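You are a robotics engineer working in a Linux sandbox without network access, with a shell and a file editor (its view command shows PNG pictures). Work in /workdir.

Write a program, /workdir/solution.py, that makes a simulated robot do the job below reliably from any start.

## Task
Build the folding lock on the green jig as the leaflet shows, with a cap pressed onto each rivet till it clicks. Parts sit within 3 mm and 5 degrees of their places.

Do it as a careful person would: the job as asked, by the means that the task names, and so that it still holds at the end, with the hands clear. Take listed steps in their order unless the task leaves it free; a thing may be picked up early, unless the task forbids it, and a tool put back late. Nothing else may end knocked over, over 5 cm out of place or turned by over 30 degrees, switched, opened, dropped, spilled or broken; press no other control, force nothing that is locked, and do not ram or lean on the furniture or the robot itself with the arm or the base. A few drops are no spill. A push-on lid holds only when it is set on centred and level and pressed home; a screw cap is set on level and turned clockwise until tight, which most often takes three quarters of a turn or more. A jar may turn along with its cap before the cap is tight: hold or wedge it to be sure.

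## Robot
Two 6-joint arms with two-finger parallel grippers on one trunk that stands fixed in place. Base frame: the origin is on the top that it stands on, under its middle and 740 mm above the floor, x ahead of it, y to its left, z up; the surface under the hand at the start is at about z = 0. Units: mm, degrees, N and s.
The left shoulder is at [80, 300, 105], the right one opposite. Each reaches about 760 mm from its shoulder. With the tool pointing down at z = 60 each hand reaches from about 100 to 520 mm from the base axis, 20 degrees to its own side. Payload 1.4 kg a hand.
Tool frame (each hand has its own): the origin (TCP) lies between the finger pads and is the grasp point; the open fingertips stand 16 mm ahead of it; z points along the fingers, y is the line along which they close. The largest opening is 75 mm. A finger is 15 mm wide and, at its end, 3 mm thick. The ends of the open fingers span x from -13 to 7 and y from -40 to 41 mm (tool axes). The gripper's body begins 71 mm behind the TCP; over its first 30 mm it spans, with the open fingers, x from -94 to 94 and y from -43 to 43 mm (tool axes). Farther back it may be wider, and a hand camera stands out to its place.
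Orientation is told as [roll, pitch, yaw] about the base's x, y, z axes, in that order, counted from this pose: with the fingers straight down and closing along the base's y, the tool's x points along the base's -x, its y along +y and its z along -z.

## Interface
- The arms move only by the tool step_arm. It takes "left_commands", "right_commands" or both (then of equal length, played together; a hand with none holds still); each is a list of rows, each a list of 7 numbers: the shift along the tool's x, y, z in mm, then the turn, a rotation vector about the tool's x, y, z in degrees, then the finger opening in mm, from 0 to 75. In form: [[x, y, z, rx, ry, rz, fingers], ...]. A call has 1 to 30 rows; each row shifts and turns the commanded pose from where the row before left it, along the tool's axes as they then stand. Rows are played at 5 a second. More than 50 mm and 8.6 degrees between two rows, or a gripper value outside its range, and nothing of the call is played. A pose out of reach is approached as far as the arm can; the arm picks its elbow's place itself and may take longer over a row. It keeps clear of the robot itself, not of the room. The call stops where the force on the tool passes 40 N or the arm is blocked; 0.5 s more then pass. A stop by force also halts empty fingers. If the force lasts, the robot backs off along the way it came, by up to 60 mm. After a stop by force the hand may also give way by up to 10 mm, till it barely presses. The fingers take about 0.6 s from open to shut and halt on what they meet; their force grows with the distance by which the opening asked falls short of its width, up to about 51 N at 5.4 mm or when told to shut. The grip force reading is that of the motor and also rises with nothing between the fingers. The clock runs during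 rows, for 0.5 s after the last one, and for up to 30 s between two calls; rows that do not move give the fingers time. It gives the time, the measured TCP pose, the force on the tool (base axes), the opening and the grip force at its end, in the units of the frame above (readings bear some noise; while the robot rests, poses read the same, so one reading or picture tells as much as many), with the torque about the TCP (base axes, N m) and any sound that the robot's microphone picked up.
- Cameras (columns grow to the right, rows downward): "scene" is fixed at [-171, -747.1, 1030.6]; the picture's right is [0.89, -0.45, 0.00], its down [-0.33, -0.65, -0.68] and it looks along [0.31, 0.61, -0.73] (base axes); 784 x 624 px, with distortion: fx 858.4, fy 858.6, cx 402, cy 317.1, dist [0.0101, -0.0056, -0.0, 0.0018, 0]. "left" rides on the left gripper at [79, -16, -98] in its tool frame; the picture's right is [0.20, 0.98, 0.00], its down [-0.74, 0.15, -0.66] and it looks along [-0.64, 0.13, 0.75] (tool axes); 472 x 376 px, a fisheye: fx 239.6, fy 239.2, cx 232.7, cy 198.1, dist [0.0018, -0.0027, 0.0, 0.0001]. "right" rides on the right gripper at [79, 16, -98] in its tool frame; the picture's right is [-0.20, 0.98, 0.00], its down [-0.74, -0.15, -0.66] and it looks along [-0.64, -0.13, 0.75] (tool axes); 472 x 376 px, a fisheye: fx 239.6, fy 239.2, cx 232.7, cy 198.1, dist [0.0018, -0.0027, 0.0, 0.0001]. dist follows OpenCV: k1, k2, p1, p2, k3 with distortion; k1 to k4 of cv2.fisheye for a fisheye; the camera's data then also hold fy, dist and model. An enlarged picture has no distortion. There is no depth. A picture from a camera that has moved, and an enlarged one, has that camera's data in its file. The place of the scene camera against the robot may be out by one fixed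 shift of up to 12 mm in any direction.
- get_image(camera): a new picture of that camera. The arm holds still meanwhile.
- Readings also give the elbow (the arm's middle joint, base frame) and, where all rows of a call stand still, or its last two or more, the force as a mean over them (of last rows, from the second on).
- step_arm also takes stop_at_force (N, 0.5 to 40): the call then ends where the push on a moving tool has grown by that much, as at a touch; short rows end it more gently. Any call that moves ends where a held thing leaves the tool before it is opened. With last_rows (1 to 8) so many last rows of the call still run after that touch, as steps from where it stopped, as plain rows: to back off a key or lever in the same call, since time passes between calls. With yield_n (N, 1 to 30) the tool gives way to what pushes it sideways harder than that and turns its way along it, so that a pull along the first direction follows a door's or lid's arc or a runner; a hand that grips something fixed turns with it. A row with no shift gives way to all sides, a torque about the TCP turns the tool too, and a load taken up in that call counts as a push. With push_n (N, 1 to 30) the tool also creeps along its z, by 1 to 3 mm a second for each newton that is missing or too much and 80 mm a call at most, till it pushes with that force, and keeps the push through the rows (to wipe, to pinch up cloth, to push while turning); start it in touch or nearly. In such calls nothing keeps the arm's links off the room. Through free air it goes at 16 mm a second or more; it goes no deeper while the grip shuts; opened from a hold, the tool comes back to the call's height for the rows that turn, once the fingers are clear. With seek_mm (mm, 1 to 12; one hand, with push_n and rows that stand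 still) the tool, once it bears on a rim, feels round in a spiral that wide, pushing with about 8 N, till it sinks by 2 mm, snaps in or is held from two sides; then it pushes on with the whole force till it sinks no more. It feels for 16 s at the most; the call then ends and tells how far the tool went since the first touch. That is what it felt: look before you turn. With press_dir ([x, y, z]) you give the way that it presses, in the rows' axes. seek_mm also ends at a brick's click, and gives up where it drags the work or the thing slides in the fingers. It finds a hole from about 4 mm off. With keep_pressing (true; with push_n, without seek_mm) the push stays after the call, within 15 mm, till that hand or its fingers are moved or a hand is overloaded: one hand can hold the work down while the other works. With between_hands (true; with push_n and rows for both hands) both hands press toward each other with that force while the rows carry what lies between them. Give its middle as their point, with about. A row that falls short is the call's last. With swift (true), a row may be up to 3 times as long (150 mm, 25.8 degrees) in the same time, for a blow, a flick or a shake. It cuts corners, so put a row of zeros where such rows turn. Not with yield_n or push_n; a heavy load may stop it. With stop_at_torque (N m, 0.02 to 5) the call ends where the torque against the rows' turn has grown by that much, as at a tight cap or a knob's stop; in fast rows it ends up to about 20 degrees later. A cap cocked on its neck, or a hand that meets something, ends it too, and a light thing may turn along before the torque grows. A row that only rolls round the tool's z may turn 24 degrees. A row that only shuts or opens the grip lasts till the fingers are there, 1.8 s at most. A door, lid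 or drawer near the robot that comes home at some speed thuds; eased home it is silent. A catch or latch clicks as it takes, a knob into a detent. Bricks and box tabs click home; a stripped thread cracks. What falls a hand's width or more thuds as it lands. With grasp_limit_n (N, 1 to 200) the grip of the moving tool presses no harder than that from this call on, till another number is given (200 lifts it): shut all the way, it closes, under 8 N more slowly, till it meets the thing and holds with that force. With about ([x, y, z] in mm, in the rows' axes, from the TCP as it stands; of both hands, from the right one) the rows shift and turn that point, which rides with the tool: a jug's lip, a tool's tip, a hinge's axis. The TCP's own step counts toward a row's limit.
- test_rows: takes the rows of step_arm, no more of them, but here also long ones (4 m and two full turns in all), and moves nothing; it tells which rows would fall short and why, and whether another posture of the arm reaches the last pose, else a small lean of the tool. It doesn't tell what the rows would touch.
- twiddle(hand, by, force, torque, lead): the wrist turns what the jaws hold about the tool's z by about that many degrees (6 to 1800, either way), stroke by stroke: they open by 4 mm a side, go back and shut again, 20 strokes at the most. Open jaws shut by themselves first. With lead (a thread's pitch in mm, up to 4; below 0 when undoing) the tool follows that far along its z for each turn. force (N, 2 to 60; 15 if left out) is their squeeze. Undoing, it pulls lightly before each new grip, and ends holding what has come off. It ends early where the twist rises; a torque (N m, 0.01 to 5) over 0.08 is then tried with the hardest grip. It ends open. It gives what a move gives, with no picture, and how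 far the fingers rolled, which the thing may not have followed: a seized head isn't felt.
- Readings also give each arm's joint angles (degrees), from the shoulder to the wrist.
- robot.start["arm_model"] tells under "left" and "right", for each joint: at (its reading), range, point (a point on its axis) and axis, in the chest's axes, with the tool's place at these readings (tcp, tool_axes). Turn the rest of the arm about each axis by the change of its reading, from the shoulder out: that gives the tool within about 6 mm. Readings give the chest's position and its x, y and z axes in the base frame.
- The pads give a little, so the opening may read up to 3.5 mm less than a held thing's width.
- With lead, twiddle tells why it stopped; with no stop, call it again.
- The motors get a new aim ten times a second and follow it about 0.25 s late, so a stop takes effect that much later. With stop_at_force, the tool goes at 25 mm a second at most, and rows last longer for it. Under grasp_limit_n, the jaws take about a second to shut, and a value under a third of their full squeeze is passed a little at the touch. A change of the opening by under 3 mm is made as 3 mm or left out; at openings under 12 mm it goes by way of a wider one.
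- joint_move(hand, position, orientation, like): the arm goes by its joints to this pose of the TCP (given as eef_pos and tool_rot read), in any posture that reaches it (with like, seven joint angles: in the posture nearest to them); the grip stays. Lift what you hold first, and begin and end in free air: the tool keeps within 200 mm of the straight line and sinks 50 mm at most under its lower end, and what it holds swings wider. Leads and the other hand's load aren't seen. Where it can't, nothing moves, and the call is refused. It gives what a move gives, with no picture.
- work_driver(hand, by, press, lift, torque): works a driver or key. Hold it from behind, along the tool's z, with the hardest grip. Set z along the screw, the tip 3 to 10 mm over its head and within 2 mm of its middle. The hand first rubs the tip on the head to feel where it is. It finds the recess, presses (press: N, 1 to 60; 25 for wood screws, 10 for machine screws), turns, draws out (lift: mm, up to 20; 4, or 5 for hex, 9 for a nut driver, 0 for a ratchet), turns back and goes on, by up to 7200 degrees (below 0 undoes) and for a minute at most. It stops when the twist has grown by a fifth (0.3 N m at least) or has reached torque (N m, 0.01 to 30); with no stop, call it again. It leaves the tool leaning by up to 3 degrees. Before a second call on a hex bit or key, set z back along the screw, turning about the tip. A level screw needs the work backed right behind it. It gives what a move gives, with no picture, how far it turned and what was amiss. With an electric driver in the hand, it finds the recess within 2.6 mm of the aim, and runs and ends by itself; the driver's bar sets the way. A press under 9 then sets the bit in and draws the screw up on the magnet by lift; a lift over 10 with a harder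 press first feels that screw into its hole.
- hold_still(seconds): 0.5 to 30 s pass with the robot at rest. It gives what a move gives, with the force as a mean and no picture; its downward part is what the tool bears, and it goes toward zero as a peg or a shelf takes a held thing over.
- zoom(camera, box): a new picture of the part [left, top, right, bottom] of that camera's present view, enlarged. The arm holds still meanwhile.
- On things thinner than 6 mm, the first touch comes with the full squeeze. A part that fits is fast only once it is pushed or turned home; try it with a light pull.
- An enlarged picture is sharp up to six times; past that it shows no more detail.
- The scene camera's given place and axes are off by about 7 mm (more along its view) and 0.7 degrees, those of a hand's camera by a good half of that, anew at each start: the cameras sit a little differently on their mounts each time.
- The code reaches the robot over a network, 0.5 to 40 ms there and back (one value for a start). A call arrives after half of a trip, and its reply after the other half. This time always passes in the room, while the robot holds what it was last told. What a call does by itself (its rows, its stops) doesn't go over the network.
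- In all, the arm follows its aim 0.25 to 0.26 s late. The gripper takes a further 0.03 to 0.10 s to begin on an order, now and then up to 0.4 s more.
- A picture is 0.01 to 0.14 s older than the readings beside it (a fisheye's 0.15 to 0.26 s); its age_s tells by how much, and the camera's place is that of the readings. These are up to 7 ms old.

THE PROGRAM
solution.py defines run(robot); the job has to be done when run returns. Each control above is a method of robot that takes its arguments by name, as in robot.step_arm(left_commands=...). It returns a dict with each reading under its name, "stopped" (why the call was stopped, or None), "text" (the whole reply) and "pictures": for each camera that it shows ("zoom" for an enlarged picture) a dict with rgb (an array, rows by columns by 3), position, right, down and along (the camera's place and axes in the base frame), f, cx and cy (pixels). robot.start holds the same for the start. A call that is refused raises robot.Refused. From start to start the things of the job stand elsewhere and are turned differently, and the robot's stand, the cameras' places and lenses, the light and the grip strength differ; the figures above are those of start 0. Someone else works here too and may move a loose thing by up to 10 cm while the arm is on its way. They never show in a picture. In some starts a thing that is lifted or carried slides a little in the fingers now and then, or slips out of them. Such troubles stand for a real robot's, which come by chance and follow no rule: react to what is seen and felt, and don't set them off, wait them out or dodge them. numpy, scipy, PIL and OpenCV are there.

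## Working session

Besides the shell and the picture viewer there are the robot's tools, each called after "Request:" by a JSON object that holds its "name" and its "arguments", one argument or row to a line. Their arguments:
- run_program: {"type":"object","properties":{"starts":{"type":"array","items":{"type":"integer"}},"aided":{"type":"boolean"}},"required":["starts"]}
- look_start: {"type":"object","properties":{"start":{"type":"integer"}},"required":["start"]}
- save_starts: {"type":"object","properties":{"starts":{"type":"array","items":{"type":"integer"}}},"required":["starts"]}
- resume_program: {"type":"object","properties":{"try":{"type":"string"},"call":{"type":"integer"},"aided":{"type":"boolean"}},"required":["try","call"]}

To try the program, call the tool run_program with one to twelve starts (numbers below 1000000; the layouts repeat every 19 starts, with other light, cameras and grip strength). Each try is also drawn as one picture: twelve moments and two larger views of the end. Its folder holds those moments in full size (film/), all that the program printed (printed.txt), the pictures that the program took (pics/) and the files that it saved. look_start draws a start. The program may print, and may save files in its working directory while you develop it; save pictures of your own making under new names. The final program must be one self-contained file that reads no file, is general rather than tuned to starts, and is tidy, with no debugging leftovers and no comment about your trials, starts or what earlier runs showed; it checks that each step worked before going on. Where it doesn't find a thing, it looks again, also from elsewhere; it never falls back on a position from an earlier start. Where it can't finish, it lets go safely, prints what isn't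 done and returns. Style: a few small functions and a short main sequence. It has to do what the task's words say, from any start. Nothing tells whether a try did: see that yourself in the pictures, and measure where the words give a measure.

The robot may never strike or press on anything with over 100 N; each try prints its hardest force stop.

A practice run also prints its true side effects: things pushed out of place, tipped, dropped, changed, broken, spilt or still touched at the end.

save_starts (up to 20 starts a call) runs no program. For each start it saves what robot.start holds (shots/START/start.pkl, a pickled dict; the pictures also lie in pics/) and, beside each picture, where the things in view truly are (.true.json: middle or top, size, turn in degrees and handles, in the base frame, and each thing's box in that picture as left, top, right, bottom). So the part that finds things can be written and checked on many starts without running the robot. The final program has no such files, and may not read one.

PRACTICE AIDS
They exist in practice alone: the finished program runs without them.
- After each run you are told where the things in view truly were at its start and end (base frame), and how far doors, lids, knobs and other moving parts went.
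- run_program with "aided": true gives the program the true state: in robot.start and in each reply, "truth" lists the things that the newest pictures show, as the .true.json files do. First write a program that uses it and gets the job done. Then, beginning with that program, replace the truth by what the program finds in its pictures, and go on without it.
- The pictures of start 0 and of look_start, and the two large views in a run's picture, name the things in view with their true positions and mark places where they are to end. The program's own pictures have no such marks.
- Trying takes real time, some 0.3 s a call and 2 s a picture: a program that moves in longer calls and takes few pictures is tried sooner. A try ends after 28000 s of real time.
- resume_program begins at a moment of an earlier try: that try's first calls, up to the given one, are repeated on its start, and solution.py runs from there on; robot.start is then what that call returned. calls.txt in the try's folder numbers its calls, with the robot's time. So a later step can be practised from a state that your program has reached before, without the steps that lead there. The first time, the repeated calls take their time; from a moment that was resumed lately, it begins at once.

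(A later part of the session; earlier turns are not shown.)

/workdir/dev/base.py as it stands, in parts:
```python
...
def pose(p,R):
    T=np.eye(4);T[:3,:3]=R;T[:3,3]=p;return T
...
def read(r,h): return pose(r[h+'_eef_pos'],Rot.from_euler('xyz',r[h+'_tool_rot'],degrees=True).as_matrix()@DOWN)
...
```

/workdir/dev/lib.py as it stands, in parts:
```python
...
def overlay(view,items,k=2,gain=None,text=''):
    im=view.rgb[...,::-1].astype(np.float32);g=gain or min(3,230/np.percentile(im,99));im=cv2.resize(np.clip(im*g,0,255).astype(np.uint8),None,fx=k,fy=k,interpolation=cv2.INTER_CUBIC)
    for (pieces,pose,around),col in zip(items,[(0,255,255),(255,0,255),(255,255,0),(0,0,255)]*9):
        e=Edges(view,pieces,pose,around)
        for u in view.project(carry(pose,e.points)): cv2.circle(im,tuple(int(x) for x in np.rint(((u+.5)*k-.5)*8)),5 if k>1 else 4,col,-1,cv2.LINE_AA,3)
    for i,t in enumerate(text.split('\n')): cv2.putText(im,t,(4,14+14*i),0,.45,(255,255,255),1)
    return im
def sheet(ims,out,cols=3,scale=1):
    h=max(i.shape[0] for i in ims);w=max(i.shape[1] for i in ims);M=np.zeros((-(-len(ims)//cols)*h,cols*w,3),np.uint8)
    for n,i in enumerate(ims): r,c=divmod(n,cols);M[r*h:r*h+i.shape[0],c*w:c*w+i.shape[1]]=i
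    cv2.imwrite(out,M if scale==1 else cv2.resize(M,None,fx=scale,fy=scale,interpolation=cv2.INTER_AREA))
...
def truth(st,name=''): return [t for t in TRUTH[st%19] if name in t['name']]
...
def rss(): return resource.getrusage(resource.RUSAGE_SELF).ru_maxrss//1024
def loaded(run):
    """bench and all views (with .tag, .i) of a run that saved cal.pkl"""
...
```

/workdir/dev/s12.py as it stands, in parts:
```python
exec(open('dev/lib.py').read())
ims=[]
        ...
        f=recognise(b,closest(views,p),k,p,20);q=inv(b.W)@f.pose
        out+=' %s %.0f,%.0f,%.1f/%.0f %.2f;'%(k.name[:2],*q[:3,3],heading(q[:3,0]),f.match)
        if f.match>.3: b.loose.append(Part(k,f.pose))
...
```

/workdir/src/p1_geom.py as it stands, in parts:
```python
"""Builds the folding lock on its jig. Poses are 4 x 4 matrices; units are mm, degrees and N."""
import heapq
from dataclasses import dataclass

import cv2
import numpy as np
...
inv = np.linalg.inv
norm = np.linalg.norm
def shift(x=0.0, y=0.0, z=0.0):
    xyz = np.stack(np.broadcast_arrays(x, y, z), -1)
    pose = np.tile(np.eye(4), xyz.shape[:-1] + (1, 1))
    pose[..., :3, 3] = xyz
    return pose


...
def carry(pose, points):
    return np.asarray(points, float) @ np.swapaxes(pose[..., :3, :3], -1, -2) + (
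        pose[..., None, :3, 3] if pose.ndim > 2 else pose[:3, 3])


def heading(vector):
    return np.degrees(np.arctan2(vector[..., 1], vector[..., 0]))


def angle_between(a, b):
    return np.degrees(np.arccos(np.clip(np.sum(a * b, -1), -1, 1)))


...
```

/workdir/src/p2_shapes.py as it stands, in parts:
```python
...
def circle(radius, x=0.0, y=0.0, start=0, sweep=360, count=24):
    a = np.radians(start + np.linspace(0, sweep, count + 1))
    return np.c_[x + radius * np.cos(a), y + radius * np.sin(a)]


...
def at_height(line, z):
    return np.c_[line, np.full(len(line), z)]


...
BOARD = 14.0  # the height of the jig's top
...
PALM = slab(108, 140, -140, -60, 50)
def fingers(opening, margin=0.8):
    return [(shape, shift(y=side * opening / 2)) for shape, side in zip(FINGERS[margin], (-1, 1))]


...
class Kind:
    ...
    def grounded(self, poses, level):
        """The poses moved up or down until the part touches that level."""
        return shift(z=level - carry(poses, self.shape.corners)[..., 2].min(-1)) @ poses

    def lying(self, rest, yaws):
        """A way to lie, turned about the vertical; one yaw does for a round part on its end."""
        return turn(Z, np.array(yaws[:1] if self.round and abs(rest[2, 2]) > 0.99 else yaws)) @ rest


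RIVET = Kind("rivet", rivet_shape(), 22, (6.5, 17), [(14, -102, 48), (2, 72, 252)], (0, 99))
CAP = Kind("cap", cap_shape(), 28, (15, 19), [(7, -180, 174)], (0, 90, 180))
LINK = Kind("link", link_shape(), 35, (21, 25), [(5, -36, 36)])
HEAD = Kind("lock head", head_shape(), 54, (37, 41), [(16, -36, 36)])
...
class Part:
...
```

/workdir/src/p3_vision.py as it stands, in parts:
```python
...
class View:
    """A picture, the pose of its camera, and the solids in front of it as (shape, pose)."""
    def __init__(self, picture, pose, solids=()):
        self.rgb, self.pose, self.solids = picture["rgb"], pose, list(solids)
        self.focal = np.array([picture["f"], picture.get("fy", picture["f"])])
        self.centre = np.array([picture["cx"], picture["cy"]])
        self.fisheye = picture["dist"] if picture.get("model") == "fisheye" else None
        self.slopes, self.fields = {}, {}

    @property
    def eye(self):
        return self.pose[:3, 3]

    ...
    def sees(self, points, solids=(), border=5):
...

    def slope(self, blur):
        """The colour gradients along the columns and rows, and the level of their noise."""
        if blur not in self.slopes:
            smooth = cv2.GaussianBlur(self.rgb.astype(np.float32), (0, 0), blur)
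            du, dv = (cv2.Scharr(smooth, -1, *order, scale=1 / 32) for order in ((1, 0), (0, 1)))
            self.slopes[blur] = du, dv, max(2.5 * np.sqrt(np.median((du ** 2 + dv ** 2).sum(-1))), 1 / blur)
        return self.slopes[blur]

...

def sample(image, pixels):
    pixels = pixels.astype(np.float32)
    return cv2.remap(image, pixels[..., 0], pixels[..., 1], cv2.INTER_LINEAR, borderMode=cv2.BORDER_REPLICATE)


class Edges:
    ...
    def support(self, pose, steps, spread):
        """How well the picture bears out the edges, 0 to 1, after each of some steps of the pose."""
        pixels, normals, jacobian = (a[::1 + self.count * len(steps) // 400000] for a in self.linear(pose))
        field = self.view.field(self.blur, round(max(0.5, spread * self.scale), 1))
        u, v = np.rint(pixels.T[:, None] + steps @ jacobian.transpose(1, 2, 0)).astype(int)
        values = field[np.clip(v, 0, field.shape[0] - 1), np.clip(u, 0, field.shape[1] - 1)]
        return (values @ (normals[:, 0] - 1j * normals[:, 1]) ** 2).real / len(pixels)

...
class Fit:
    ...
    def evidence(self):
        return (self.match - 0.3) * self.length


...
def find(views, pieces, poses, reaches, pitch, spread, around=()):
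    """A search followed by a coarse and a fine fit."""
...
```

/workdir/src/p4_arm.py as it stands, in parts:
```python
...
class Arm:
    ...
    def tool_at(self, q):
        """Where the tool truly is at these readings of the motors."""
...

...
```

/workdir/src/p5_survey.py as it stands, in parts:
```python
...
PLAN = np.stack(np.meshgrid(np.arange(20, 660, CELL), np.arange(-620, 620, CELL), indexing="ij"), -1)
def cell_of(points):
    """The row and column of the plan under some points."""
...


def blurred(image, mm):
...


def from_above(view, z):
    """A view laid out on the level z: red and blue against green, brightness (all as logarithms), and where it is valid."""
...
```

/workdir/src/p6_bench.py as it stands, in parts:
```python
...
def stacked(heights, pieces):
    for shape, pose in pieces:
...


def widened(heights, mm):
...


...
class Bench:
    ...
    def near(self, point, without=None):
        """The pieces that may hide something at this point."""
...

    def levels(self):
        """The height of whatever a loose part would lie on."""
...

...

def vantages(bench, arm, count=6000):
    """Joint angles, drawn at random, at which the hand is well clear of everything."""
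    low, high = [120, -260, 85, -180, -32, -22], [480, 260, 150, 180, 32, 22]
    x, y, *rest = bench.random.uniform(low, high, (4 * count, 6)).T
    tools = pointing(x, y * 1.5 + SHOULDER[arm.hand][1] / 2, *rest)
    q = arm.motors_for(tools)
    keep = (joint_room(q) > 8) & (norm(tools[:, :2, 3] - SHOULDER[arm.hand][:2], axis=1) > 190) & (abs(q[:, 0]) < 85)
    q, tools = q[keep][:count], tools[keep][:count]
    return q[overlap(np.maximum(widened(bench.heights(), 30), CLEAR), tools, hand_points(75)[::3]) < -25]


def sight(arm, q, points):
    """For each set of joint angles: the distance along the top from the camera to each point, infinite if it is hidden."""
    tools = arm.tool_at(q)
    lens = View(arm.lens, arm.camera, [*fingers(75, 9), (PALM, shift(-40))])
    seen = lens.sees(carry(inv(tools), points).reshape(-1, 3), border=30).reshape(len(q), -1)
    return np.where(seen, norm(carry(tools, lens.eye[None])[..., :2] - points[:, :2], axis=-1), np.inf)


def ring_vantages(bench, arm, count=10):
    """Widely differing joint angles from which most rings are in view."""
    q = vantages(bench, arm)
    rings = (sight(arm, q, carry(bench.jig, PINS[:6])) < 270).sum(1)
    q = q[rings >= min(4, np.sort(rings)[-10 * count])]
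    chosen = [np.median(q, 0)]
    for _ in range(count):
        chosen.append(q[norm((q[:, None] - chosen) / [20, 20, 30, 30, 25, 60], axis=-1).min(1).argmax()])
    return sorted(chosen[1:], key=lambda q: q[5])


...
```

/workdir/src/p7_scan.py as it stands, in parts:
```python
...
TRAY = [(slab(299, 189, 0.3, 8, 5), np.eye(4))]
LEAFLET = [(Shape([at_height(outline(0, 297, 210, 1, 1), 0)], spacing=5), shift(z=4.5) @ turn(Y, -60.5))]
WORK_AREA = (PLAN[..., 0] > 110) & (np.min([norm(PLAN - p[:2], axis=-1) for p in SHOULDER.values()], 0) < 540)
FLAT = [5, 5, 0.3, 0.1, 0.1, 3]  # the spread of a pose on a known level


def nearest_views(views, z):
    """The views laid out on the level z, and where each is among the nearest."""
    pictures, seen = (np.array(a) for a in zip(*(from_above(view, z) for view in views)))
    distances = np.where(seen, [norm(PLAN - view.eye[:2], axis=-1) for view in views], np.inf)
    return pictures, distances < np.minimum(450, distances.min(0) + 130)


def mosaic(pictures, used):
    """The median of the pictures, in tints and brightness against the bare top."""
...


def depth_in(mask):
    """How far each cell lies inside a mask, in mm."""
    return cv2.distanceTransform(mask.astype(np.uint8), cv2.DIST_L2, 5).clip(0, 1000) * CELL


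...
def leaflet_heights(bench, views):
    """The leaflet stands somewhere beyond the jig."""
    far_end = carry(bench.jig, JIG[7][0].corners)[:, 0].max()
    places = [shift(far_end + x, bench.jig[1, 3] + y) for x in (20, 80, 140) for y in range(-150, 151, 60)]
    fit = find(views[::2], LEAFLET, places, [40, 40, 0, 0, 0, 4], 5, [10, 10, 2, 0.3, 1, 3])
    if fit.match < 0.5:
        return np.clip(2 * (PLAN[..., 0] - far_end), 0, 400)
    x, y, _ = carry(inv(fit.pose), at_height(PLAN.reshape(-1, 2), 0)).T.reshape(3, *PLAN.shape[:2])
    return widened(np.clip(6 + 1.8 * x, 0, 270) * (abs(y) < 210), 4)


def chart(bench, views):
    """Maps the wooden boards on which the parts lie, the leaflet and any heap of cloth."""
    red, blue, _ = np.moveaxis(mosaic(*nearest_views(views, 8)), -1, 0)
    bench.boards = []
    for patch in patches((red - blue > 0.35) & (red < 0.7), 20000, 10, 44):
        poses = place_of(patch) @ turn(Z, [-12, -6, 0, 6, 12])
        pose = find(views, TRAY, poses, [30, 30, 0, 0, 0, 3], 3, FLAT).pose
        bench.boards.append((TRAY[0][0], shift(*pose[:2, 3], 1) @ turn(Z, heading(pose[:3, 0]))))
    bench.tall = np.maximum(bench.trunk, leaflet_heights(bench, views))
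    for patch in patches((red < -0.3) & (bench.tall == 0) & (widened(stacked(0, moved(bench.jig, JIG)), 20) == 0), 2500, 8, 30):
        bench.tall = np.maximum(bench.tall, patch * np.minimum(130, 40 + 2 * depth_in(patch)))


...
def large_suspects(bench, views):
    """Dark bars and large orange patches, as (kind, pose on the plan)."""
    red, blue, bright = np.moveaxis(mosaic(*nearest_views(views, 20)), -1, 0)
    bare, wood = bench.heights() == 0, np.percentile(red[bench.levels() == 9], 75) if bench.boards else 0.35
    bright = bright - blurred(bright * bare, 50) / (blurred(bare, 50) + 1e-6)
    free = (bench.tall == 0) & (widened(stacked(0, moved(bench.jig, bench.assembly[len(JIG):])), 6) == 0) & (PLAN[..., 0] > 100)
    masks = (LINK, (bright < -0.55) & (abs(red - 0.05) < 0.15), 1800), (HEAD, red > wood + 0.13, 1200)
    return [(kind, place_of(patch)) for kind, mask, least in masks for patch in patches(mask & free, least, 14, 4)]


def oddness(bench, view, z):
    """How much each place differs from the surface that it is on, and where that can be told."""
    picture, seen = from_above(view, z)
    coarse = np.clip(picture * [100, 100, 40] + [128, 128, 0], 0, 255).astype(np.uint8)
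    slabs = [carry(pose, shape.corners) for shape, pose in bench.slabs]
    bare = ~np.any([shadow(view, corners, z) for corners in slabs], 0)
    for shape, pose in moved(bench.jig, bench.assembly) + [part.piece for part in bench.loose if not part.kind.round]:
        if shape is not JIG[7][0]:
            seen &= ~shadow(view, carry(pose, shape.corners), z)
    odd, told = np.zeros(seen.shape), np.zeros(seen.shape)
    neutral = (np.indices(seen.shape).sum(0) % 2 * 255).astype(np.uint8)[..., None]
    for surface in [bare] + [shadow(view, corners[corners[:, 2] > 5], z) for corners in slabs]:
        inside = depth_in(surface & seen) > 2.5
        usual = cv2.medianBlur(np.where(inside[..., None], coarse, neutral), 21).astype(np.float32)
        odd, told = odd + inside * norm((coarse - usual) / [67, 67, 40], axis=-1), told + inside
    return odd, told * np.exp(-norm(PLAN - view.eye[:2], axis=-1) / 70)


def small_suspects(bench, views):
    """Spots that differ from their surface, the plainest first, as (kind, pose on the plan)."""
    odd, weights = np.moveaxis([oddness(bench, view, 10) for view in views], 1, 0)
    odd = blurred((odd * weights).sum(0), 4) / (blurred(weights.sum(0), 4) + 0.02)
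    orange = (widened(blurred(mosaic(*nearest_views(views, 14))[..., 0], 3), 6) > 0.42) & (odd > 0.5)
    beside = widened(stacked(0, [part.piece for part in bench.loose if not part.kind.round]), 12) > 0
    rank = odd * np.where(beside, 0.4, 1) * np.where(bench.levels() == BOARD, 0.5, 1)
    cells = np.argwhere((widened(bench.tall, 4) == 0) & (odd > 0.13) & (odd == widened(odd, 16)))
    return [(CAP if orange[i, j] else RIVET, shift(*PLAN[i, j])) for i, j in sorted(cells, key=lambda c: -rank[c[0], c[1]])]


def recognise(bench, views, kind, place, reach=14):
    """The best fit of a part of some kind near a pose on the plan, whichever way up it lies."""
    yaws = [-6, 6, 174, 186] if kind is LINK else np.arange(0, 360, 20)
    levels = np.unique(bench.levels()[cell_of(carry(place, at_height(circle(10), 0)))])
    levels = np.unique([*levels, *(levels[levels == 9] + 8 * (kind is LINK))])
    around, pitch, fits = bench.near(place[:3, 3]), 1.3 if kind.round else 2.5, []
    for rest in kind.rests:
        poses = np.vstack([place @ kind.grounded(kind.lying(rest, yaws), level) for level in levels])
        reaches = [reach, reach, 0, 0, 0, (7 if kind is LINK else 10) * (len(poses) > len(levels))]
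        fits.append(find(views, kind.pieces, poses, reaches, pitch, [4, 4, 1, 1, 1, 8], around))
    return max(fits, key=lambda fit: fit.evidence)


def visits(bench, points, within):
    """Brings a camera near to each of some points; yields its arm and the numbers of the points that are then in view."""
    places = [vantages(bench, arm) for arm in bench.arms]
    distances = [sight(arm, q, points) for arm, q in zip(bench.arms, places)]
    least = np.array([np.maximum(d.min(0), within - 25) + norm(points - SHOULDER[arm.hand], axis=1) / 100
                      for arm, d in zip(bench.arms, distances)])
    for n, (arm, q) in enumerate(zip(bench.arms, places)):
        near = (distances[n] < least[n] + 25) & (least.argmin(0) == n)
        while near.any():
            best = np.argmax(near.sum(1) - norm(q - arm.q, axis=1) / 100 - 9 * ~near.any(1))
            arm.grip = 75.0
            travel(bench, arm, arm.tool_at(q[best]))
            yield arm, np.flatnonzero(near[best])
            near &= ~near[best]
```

View /workdir/tmp/m.png

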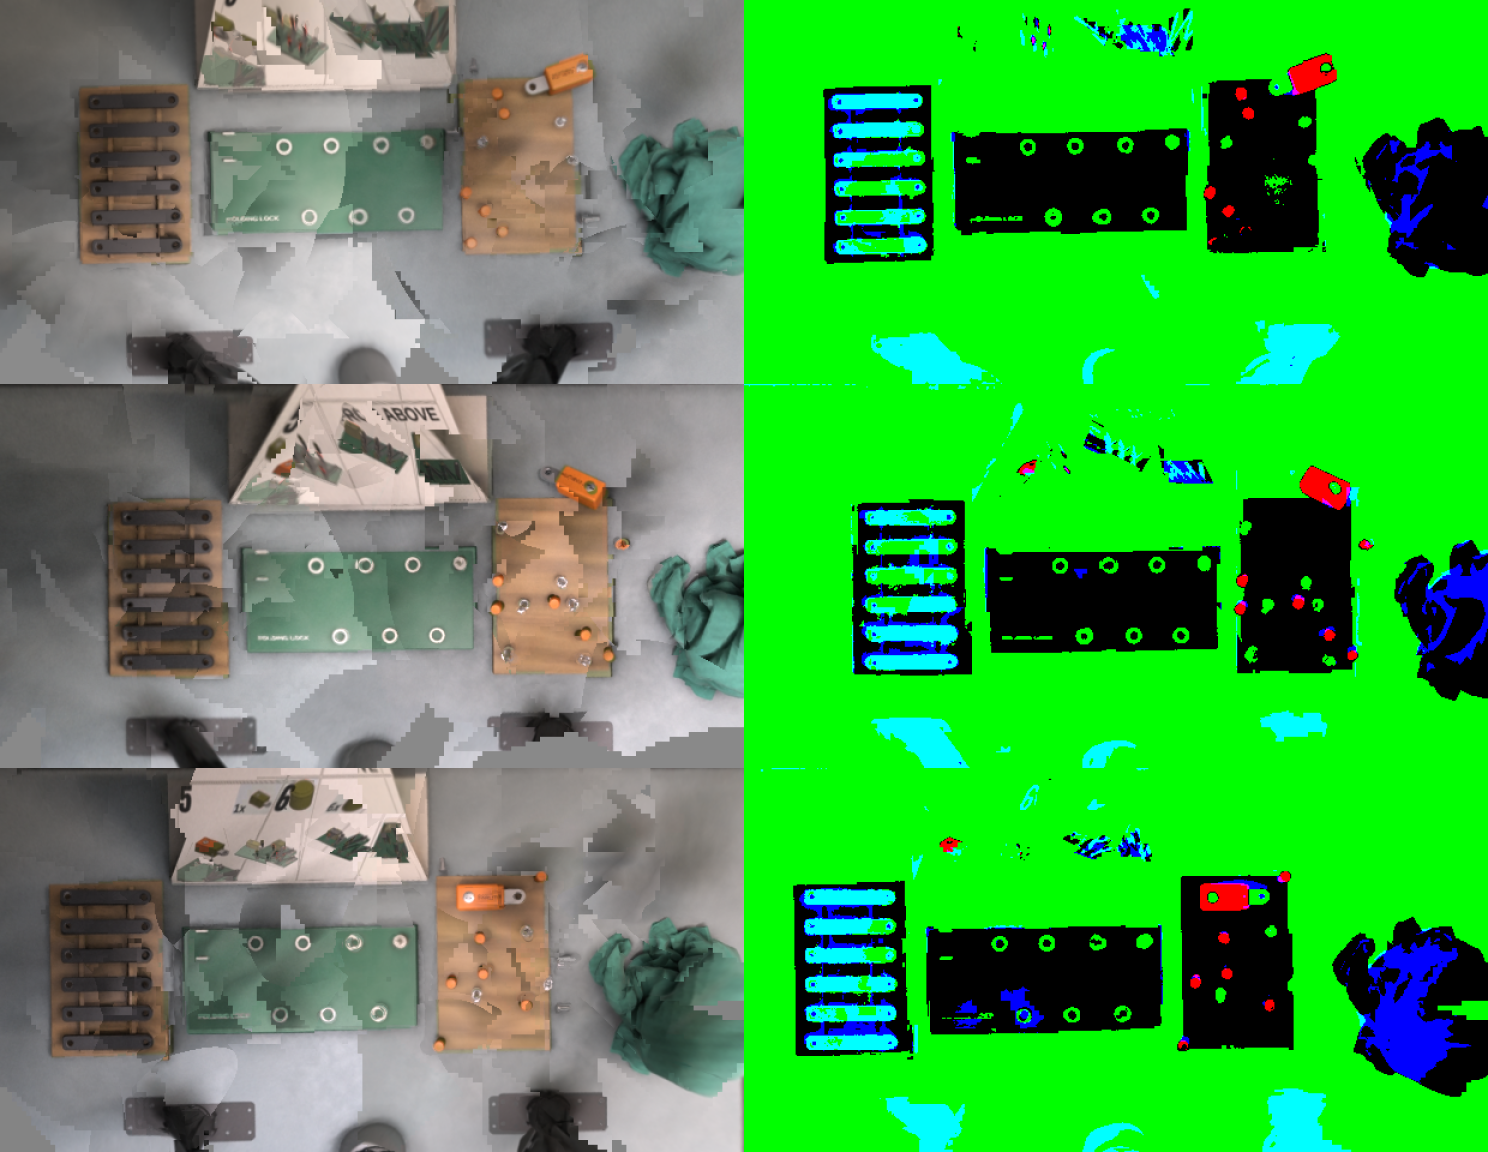

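```bash
cd /workdir; python3 - <<'E'
s=open('src/p1_geom.py').read()
s=s.replace("import heapq\nfrom dataclasses import dataclass\n","from dataclasses import dataclass\nfrom functools import lru_cache\n")
open('src/p1_geom.py','w').write(s)
s=open('src/p3_vision.py').read()
s=s.replace("        self.slopes, self.fields = {}, {}\n","")
a=s.index("    def slope(");b=s.index("def sample(")
s=s[:a]+'''    @lru_cache(9)
    def slope(self, blur):
        """The colour gradients along the columns and rows, and the level of their noise."""
        smooth = cv2.GaussianBlur(self.rgb.astype(np.float32), (0, 0), blur)
        du, dv = (cv2.Scharr(smooth, -1, *order, scale=1 / 32) for order in ((1, 0), (0, 1)))
        return du, dv, max(2.5 * float(np.sqrt(np.median((du ** 2 + dv ** 2)[::3, ::3].sum(-1)))), 1 / blur)

    @lru_cache(12)
    def field(self, blur, spread):
        """Clear edges as complex numbers up to size 1, at twice the angle of their normals."""
        du, dv, noise = self.slope(blur)
        field = ((du + 1j * dv) ** 2).sum(-1) / ((du ** 2 + dv ** 2).sum(-1) + noise ** 2)
        parts = cv2.GaussianBlur(np.dstack([field.real, field.imag]), (0, 0), spread)
        return parts[..., 0] + 1j * parts[..., 1]


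def closest(views, point, count):
    """The views that show a point from nearest by."""
    showing = [view for view in views if view.sees(point[None]).all()]
    return sorted(showing, key=lambda view: norm(view.eye[:2] - point[:2]))[:count]


'''+s[b:]
s=s.replace("round(max(0.5, spread * self.scale), 1))","1.5 ** round(np.log(max(0.5, spread * self.scale)) / np.log(1.5)))")
open('src/p3_vision.py','w').write(s)
s=open('src/p6_bench.py').read()
a=s.index("    tools = arm.tool_at(q)\n    lens");b=s.index("def ring_vantages")
s=s[:a]+'''    lens, tools = View(arm.lens, arm.camera, [*fingers(75, 9), (PALM, shift(-40))]), arm.tool_at(q)
    back, eyes = inv(tools), (tools @ lens.pose)[:, :2, 3]
    return np.array([np.where(lens.sees(carry(back, point[None])[:, 0], border=30), norm(eyes - point[:2], axis=1), np.inf)
                     for point in points]).T


'''+s[b:]
s=s.replace("def vantages(bench, arm, count=6000)","def vantages(bench, arm, count=4000)")
open('src/p6_bench.py','w').write(s)
s=open('src/p7_scan.py').read()
a=s.index("def nearest_views");b=s.index("def depth_in")
s=s[:a]+'''def mosaic(views, z):
    """The level z as the nearest views show it: redness, blueness and brightness against the bare top."""
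    pictures, distances = np.zeros((3, len(views), *PLAN.shape[:2]), np.float16), []
    for n, view in enumerate(views):
        picture, seen = from_above(view, z)
        pictures[:, n] = np.moveaxis(picture, -1, 0)
        distances.append(np.where(seen, norm(PLAN - view.eye[:2], axis=-1), 999).astype(np.int16))
    used = distances < np.minimum(450, np.min(distances, 0) + 130)
    middle, seen = np.maximum(0, used.sum(0) - 1)[None] // 2, used.any(0)
    medians = [np.take_along_axis(np.sort(np.where(used, p, 99), 0), middle, 0)[0].astype(float) for p in pictures]
    return [seen * (median - np.median(median[seen & (PLAN[..., 0] < 400)])) for median in medians]


'''+s[b:]
s=s.replace("np.moveaxis(mosaic(*nearest_views(views, 8)), -1, 0)","mosaic(views, 8)").replace("np.moveaxis(mosaic(*nearest_views(views, 20)), -1, 0)","mosaic(views, 20)")
s=s.replace("fit = find(views[::2], LEAFLET","fit = find(closest(views, np.array([far_end, bench.jig[1, 3], 0]), 24)[::3], LEAFLET")
s=s.replace("pose = find(views, TRAY, poses,","pose = find(closest(views, poses[0, :3, 3], 6), TRAY, poses,")
s=s.replace("    masks = (LINK, (bright < -0.55) & (abs(red - 0.05) < 0.15), 1800), (HEAD, red > wood + 0.13, 1200)\n",
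"    grey = (abs(red) < 0.15) & ((bright < -0.33) | (depth_in(bench.levels() > 0) > 6))\n    masks = (LINK, grey, 1800), (HEAD, red > wood + 0.11, 1000)\n")
a=s.index("def small_suspects");b=s.index("def recognise")
s=s[:a]+'''def small_suspects(bench, views):
    """Spots that differ from their surface, the plainest first, as points."""
    total = sum(np.array(oddness(bench, view, 10)) for view in views)
    odd = blurred(total[0], 4) / (blurred(total[1], 4) + 0.02)
    beside = widened(stacked(0, [part.piece for part in bench.loose if not part.kind.round]), 12) > 0
    rank = odd * np.where(beside, 0.4, 1) * np.where(bench.levels() == BOARD, 0.5, 1)
    spots = (widened(bench.tall, 4) == 0) & (odd > 0.13) & (odd == widened(odd, 16))
    return at_height(PLAN[spots][np.argsort(-rank[spots])], 12)


'''+s[b:]
s=s.replace("    return odd, told * np.exp(-norm(PLAN - view.eye[:2], axis=-1) / 70)","    weight = told * np.exp(-norm(PLAN - view.eye[:2], axis=-1) / 70)\n    return odd * weight, weight")
s=s.replace('"""How much each place differs from the surface that it is on, and where that can be told."""','"""How much each place differs from the surface that it is on, times how well the view tells that, and that weight."""')
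open('src/p7_scan.py','w').write(s)
E
cat > dev/s15.py <<'E'
exec(open('dev/lib.py').read())
ims=[]
for st in(39,40,44,47,49,54):
    b,views=loaded(f'runs/015_start{st}');chart(b,views[:34]);V=[v for v in views if v.tag=='area'];out=''
    for k,p in large_suspects(b,V):
        f=recognise(b,closest(V,p[:3,3]+[0,0,20],3),k,p,20);q=inv(b.W)@f.pose
        out+=' %s %.0f,%.0f,%.1f/%.0f %.2f;'%(k.name[:2],*q[:3,3],heading(q[:3,0]),f.match)
        if f.match>.35: b.loose.append(Part(k,f.pose))
    S=carry(inv(b.W),small_suspects(b,V))
    ranks=[(int(np.argmin(norm(S[:,:2]-t['centre'][:2],axis=1))),int(np.min(norm(S[:,:2]-t['centre'][:2],axis=1)))) for t in truth(st,'rivet')]
    print(st,rss(),out,'\n   ',len(S),ranks)
    for v in views:
        if isinstance(v.tag,tuple):
            p=v.tag[1];fs=[recognise(b,[v],k,p,12) for k in(RIVET,CAP)];i=int(fs[1].evidence>fs[0].evidence);k=(RIVET,CAP)[i];f=fs[i]
            m=(inv(b.W)@f.pose@[*k.middle,1])[:3];d=min(truth(st,'steel'),key=lambda t:norm(np.array(t['centre'][:2])-m[:2]));e=m-d['centre']
            tilt=angle_between(f.pose[:3,2],np.array([0,0,1.]));true=norm(e[:2])<14
            if (true and (d['tilt'] or f.match<.5)) or (not true and .28<f.match<.55):
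                ims.append(cv2.resize(overlay(v,[(k.pieces,f.pose,b.near(p[:3,3]))],1,text='%d %s %.2f/%.2f t%.0f'%(st,k.name,f.match,fs[1-i].match,tilt)),None,fx=.55,fy=.55,interpolation=cv2.INTER_AREA))
                cv2.putText(ims[-1],'%s %.2f %s'%(k.name,f.match,'e%.1f'%norm(e) if true else 'x'),(3,250),0,.55,(255,255,255),2)
print(len(ims));sheet(ims[:36],'tmp/m.png',6)
E
time python3 dev/s15.py
```

```text
39 270  li 254,386,17.5/90 0.63; li 296,56,13.9/128 0.06; li 302,386,17.2/90 0.65; li 351,386,20.3/90 0.63; li 398,386,18.4/90 0.62; li 446,386,19.9/90 0.66; li 494,386,19.2/90 0.70; lo 478,-335,6.6/-22 0.72; 
    62 [(9, 0), (10, 1), (11, 12), (6, 1), (8, 1), (7, 1), (4, 3), (0, 0), (5, 4)]
40 352  li 204,437,14.7/90 0.60; li 254,436,18.4/90 0.67; li 302,436,18.1/90 0.62; li 350,436,18.5/90 0.65; li 398,436,18.0/90 0.58; li 446,435,18.0/90 0.59; lo 437,-191,7.5/-90 0.76; 
    70 [(6, 2), (8, 2), (13, 4), (17, 1), (11, 16), (7, 1), (1, 6), (3, 6), (4, 3), (2, 3)]
44 353  li 87,325,-3.5/91 0.26; li 346,-160,8.7/8 0.08; li 256,486,19.6/90 0.73; li 298,117,13.6/131 0.06; li 304,486,20.3/90 0.72; li 367,339,13.4/-10 0.10; li 352,487,20.1/90 0.61; li 400,486,19.8/90 0.61; li 448,486,19.7/90 0.66; li 495,487,20.7/90 0.68; lo 534,-192,6.0/-51 0.53; 
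    65 [(17, 4), (8, 1), (7, 2), (6, 1), (18, 12), (12, 13), (4, 2), (5, 3)]
47 354  li 255,386,15.7/90 0.62; li 298,87,13.5/-70 0.06; li 301,386,18.0/90 0.62; li 351,387,15.1/90 0.66; li 399,386,15.1/90 0.56; li 448,386,17.0/90 0.66; li 495,387,16.7/90 0.71; lo 519,-336,8.9/108 0.66; 
    66 [(10, 12), (8, 1), (13, 16), (23, 14), (3, 0), (6, 1), (1, 2), (0, 2), (7, 7), (4, 2)]
49 356  li 205,335,17.7/90 0.59; li 253,336,16.0/90 0.47; li 301,336,16.5/90 0.47; li 348,335,15.8/90 0.43; li 397,336,15.3/90 0.50; li 445,335,16.2/90 0.50; lo 492,-355,-1.5/66 0.38; 
    60 [(6, 2), (12, 1), (8, 2), (10, 1), (9, 1), (5, 3), (2, 3), (3, 5), (11, 0)]
54 361  li 254,285,16.0/90 0.68; li 326,74,13.5/136 0.10; li 299,282,9.4/90 0.64; li 351,285,15.6/90 0.66; li 398,284,10.9/90 0.54; li 447,285,14.4/90 0.69; li 494,286,17.8/90 0.66; lo 537,-342,1.1/123 0.58; 
    63 [(16, 8), (10, 0), (7, 1), (6, 1), (8, 0), (9, 1), (0, 1), (2, 3)]
47
real	1m24.019s
user	2m24.152s
sys	0m0.727s
```

View /workdir/tmp/m.png

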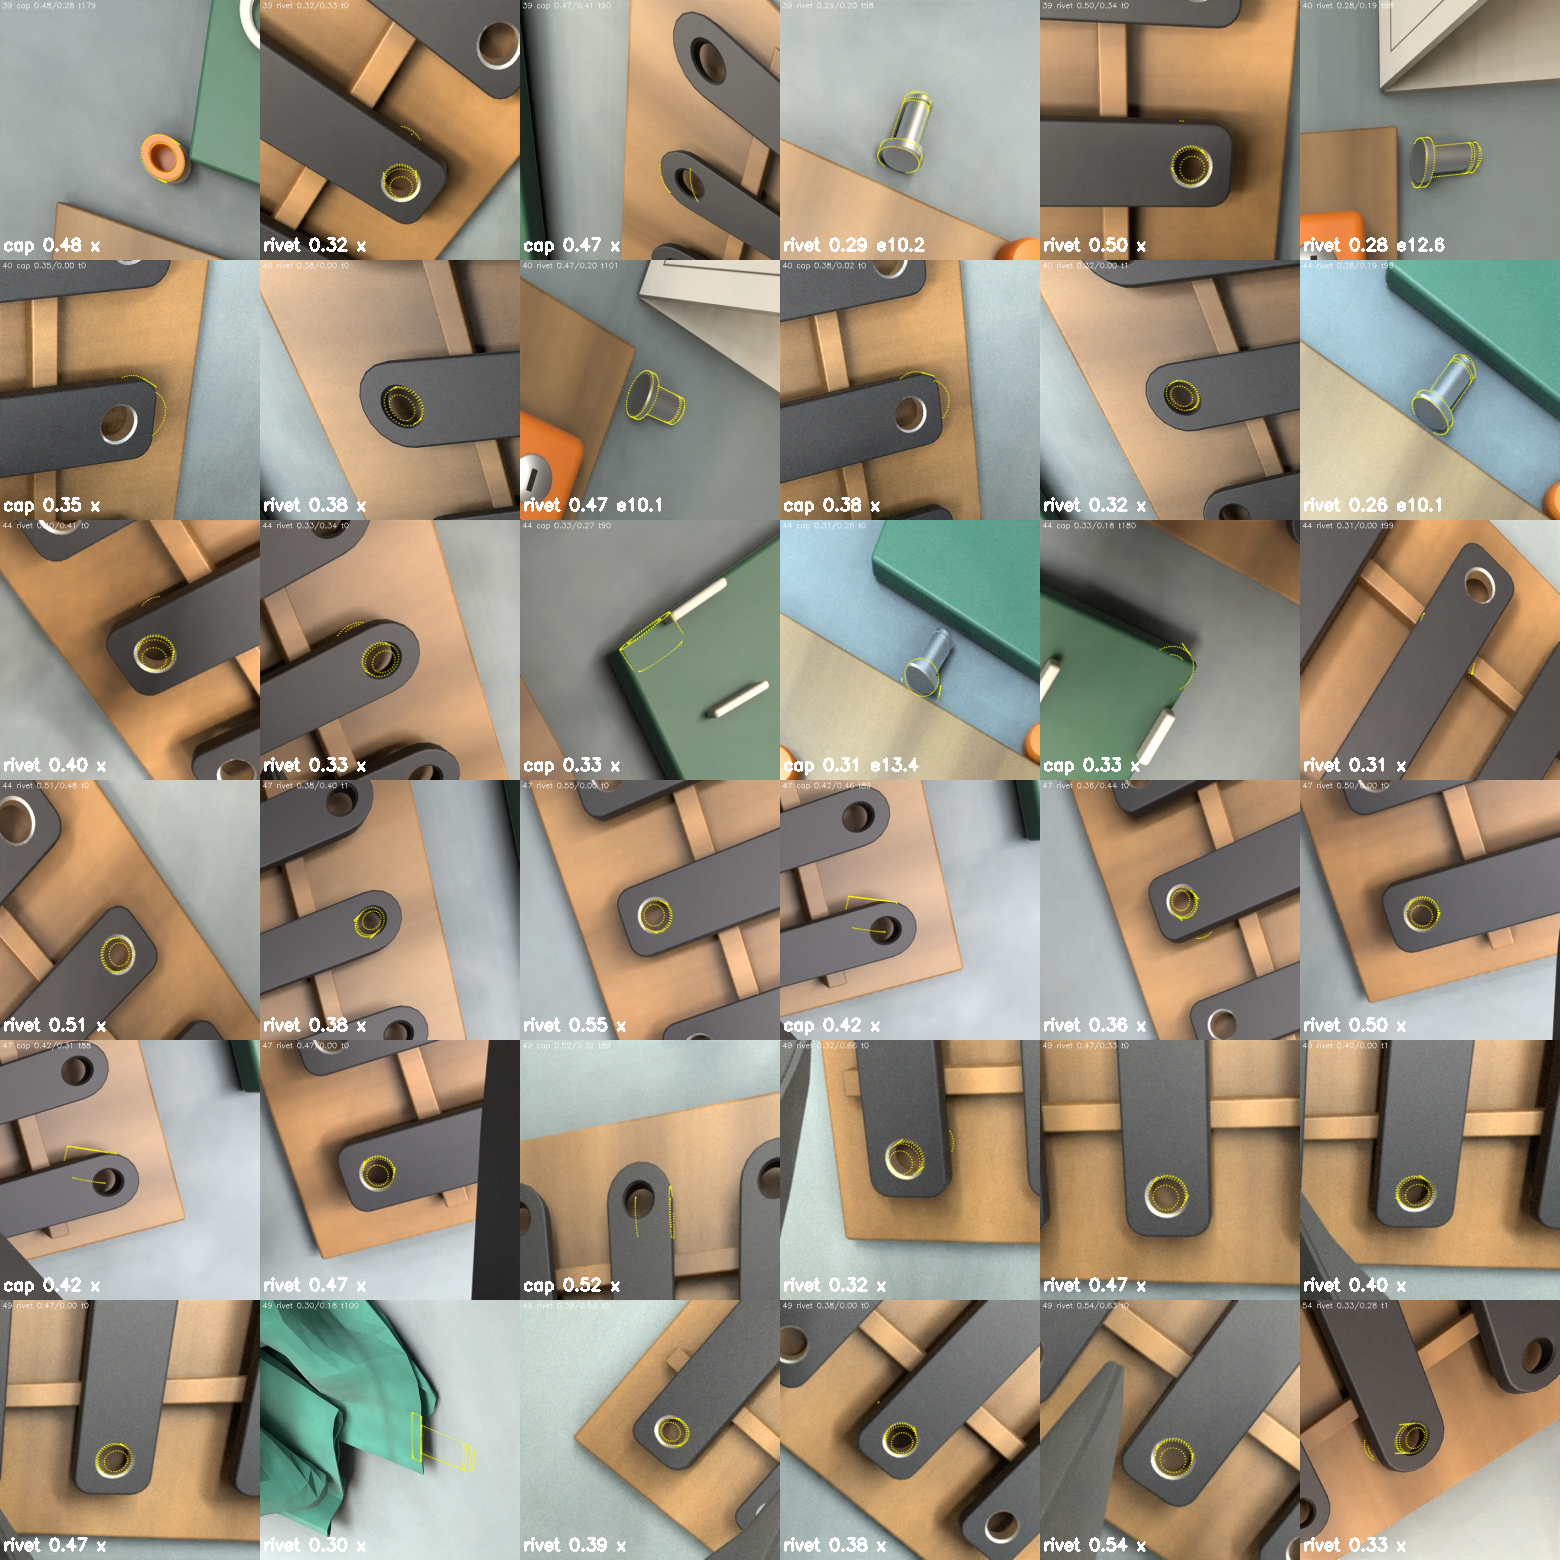

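```bash
cd /workdir; python3 - <<'E'
s=open('src/p7_scan.py').read()
a=s.index("def recognise");b=s.index("def visits")
s=s[:a]+'''def recognise(bench, views, kind, place, reach):
    """The best fit of a part of some kind near a pose on the plan, whichever way up and on whichever level it lies."""
    levels = set(bench.levels()[cell_of(carry(place, at_height(circle(reach + 5), 0)))])
    yaws, pitch, fits = [-6, 6, 174, 186] if kind is LINK else np.arange(0, 360, 20), 1.3 if kind.round else 2.5, []
    for rest in kind.rests:
        for level in levels | ({RAILS} if kind is LINK else set()):
            poses = place @ kind.grounded(kind.lying(rest, yaws), level)
            reaches = [reach, reach, 0, 0, 0, 0 if len(poses) == 1 else 7 if kind is LINK else 10]
            fits.append(find(views, kind.pieces, poses, reaches, pitch, [4, 4, 1, 1, 1, 8]))
    best = max(fits, key=lambda fit: fit.evidence)
    if len(levels) > 1 and best.match < 0.62:
        lean = 24 if kind.round else 10
        leaning = find(views, kind.pieces, [best.pose], [6, 6, 0, lean, lean, 0], pitch, [4, 4, 3, 6, 6, 6])
        best = leaning if leaning.match > best.match + 0.06 else best
    return best


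'''+s[b:]
s=s.replace("FLAT = [","RAILS = 17.0  # the level of the links on their rack\nFLAT = [",1)
s=s.replace('''    beside = widened(stacked(0, [part.piece for part in bench.loose if not part.kind.round]), 12) > 0
    rank = odd * np.where(beside, 0.4, 1) * np.where(bench.levels() == BOARD, 0.5, 1)
    spots = (widened(bench.tall, 4) == 0) & (odd > 0.13) & (odd == widened(odd, 16))
''','''    apart = depth_in(stacked(bench.tall, [part.piece for part in bench.loose if not part.kind.round]) == 0)
    rank = odd * np.clip(apart / 30, 0, 1) * np.where(bench.levels() == BOARD, 0.5, 1)
    spots = (apart > 5) & (odd > 0.13) & (odd == widened(odd, 16))
''')
open('src/p7_scan.py','w').write(s)
s=open('src/p3_vision.py').read()
s=s.replace("(self.match - 0.3) * self.length","(self.match - 0.2) * self.length")
open('src/p3_vision.py','w').write(s)
E
cat > dev/s15.py <<'E'
exec(open('dev/lib.py').read())
ims=[]
for st in map(int,sys.argv[2:]):
    b,views=loaded(f'runs/015_start{st}');chart(b,views[:34]);V=[v for v in views if v.tag=='area'];out=''
    for k,p in large_suspects(b,V):
        f=recognise(b,closest(V,p[:3,3]+[0,0,20],3),k,p,20);q=inv(b.W)@f.pose
        if f.match>.35: b.loose.append(Part(k,f.pose));out+=' %s %.0f,%.0f,%.1f/%.0f/%.0f %.2f;'%(k.name[:2],*q[:3,3],heading(q[:3,0]),np.degrees(np.arccos(q[2,2])),f.match)
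    S=carry(inv(b.W),small_suspects(b,V))
    ranks=[int(np.argmin(norm(S[:,:2]-t['centre'][:2],axis=1))) for t in truth(st,'rivet')]
    print(st,out,'\n   ',len(S),ranks);T=[];Fa=[];t=time.time()
    for v in views:
        if isinstance(v.tag,tuple):
            p=v.tag[1];fs=[recognise(b,[v],k,p,15) for k in(RIVET,CAP)];i=int(fs[1].evidence>fs[0].evidence);k=(RIVET,CAP)[i];f=fs[i]
            m=(inv(b.W)@f.pose@[*k.middle,1])[:3];d=min(truth(st,'steel'),key=lambda t:norm(np.array(t['centre'][:2])-m[:2]));e=m-d['centre']
            tilt=angle_between(f.pose[:3,2],np.array([0,0,1.]));true=norm(e[:2])<14
            (T if true or v.tag[0]=='cap' else Fa).append('%s%.0f:%.2f/%.0f'%(k.name[0],tilt,f.match,f.evidence)+('(%.0f)'%norm(e) if true else ''))
            if (true and (d['tilt'] or f.match<.5)) or (not true and .3<f.match<.5):
                ims.append(cv2.resize(overlay(v,[(k.pieces,f.pose,())],1),None,fx=.55,fy=.55,interpolation=cv2.INTER_AREA))
                cv2.putText(ims[-1],'%d %s %.2f %s'%(st,k.name,f.match,'e%.1f'%norm(e) if true else 'x'),(3,250),0,.55,(255,255,255),2)
    print('   T',*T,'\n   F',*Fa,'%.0fs'%(time.time()-t))
sheet(ims[:18],sys.argv[1],6)
E
export OMP_NUM_THREADS=1 OPENBLAS_NUM_THREADS=1; python3 dev/s15.py tmp/m1.png 39 40 44 > tmp/o1 & python3 dev/s15.py tmp/m2.png 47 49 54 > tmp/o2; wait; cat tmp/o1 tmp/o2; python3 -c "
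import cv2,numpy as np;cv2.imwrite('tmp/m.png',np.vstack([cv2.imread('tmp/m1.png'),cv2.imread('tmp/m2.png')]))"
```

```text
39  li 254,386,17.5/90/1 0.63; li 302,386,17.2/90/1 0.65; li 351,386,20.3/90/2 0.63; li 398,386,18.4/90/1 0.62; li 446,386,19.9/90/1 0.66; li 494,386,19.2/90/2 0.70; lo 478,-335,6.3/-22/0 0.67; 
    34 [9, 10, 11, 6, 8, 7, 4, 0, 5]
   T c1:0.82/60 c0:0.94/69 r0:0.73/112(1) r0:0.76/118(2) r0:0.77/119(1) r0:0.77/120(2) r97:0.36/35(11) c0:0.88/66 c1:0.88/67 r0:0.76/118(0) r21:0.53/79 c91:0.57/37 r0:0.77/119(2) r0:0.71/108(1) r0:0.78/122(1) r1:0.78/120(2) r1:0.80/126(1) r99:0.55/57(2) 
   F c90:0.26/6 c180:0.26/7 c91:0.19/-1 c90:0.60/56 r1:0.27/15 c1:0.26/6 c90:0.19/-2 r97:0.34/30 8s
40  li 204,434,14.0/90/0 0.60; li 254,436,18.4/90/2 0.67; li 302,436,18.1/90/1 0.62; li 350,436,18.5/90/1 0.65; li 398,436,18.0/90/2 0.58; li 446,435,18.0/90/1 0.59; lo 437,-191,7.5/-90/1 0.76; 
    39 [6, 8, 12, 16, 14, 7, 1, 3, 4, 2]
   T c0:0.94/71 c1:0.95/72 c0:0.95/66 c1:0.84/62 r0:0.76/118(2) r0:0.76/118(2) r1:0.77/120(2) c1:0.79/58 r99:0.52/51(3) c1:0.83/61 r1:0.71/108(3) r0:0.76/116(2) r1:0.74/112(2) r99:0.51/53(2) 
   F c90:0.26/8 c87:0.51/44 c89:0.27/10 c180:0.20/-1 c88:0.62/59 c88:0.60/55 c88:0.69/69 c90:0.58/53 c0:0.25/5 c91:0.18/-3 c88:0.50/42 c90:0.61/58 9s
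44  li 256,486,19.6/90/1 0.73; li 304,486,20.3/90/0 0.72; li 352,487,20.1/90/1 0.61; li 400,486,19.8/90/0 0.61; li 448,486,19.7/90/0 0.66; li 495,487,20.7/90/2 0.68; lo 535,-192,3.9/-51/7 0.53; 
    43 [17, 8, 7, 6, 18, 12, 4, 5]
   T c1:0.73/52 c1:0.82/61 c0:0.91/66 c0:0.89/67 c1:0.73/53 r1:0.65/94(1) c86:0.36/23(6) r0:0.69/103(1) r0:0.62/88(1) r0:0.70/106(1) r0:0.66/97(1) c90:0.30/14(18) r0:0.75/114(1) 
   F c0:0.87/65 r1:0.21/3 c90:0.26/9 c90:0.13/-10 r99:0.17/-5 c87:0.50/42 c179:0.18/-2 c1:0.87/66 c90:0.49/39 c75:0.40/26 r100:0.23/5 c91:0.45/34 r100:0.42/47 c0:0.18/-2 9s
47  li 255,386,15.7/90/0 0.62; li 301,386,18.0/90/2 0.62; li 351,387,15.1/90/1 0.66; li 399,386,15.1/90/2 0.56; li 448,386,17.0/90/0 0.66; li 495,387,16.7/90/1 0.71; lo 519,-336,8.9/108/1 0.66; 
    33 [9, 8, 12, 20, 3, 6, 1, 0, 7, 4]
   T c1:0.81/60 c0:0.92/67 r0:0.69/102(1) c1:0.91/68 c1:0.83/62 r0:0.69/101(1) r0:0.71/107(2) r0:0.66/97(2) 
   F c1:0.84/62 c1:0.75/53 c90:0.31/15 c91:0.66/65 c90:0.34/20 c89:0.29/12 c0:0.35/14 r1:0.21/1 r0:0.27/15 c91:0.66/65 c1:0.93/70 c1:0.78/56 c90:0.37/24 c90:0.42/31 r99:0.40/42 c180:0.29/10 c91:0.31/15 c89:0.27/10 r1:0.24/8 c91:0.45/35 7s
49  li 205,335,17.7/90/2 0.59; li 253,336,16.0/90/0 0.47; li 301,336,16.5/90/1 0.47; li 348,335,15.8/90/1 0.43; li 397,336,15.3/90/1 0.50; li 445,335,16.2/90/1 0.50; lo 487,-354,5.2/64/11 0.57; 
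    30 [6, 11, 7, 9, 8, 5, 2, 3, 10]
   T c0:0.91/67 c0:0.91/69 c1:0.82/60 c0:0.92/69 r0:0.74/114(1) r0:0.76/120(1) c179:0.74/61 c1:0.82/61 r1:0.76/118(1) r0:0.77/120(2) 
   F c90:0.27/10 c0:0.26/6 c89:0.33/18 c90:0.23/3 c90:0.27/10 r1:0.20/1 c180:0.26/7 r0:0.24/9 r101:0.24/7 c0:0.25/5 c89:0.65/63 r100:0.37/37 r1:0.20/1 c180:0.23/4 c0:0.30/10 c88:0.60/55 7s
54  li 254,285,16.0/90/0 0.68; li 299,282,9.4/90/1 0.64; li 351,285,15.6/90/2 0.66; li 399,286,15.6/90/2 0.58; li 446,285,15.1/90/0 0.69; li 494,286,17.8/90/1 0.66; lo 536,-341,2.5/124/7 0.66; 
    34 [16, 10, 7, 6, 8, 9, 0, 2]
   T c1:0.80/59 c0:0.94/71 c1:0.93/70 c1:0.92/71 r0:0.76/119(1) r0:0.74/112(1) c180:0.67/54 c1:0.87/66 r0:0.73/111(1) r0:0.69/102(1) r1:0.76/116(1) r0:0.74/113(1) 
   F c0:0.26/6 c0:0.33/13 c180:0.29/10 r1:0.23/7 c91:0.41/21 c87:0.64/62 r99:0.40/42 c0:0.27/7 c89:0.38/24 c180:0.29/10 r0:0.20/1 c90:0.42/30 c89:0.64/62 c90:0.23/4 8s
```

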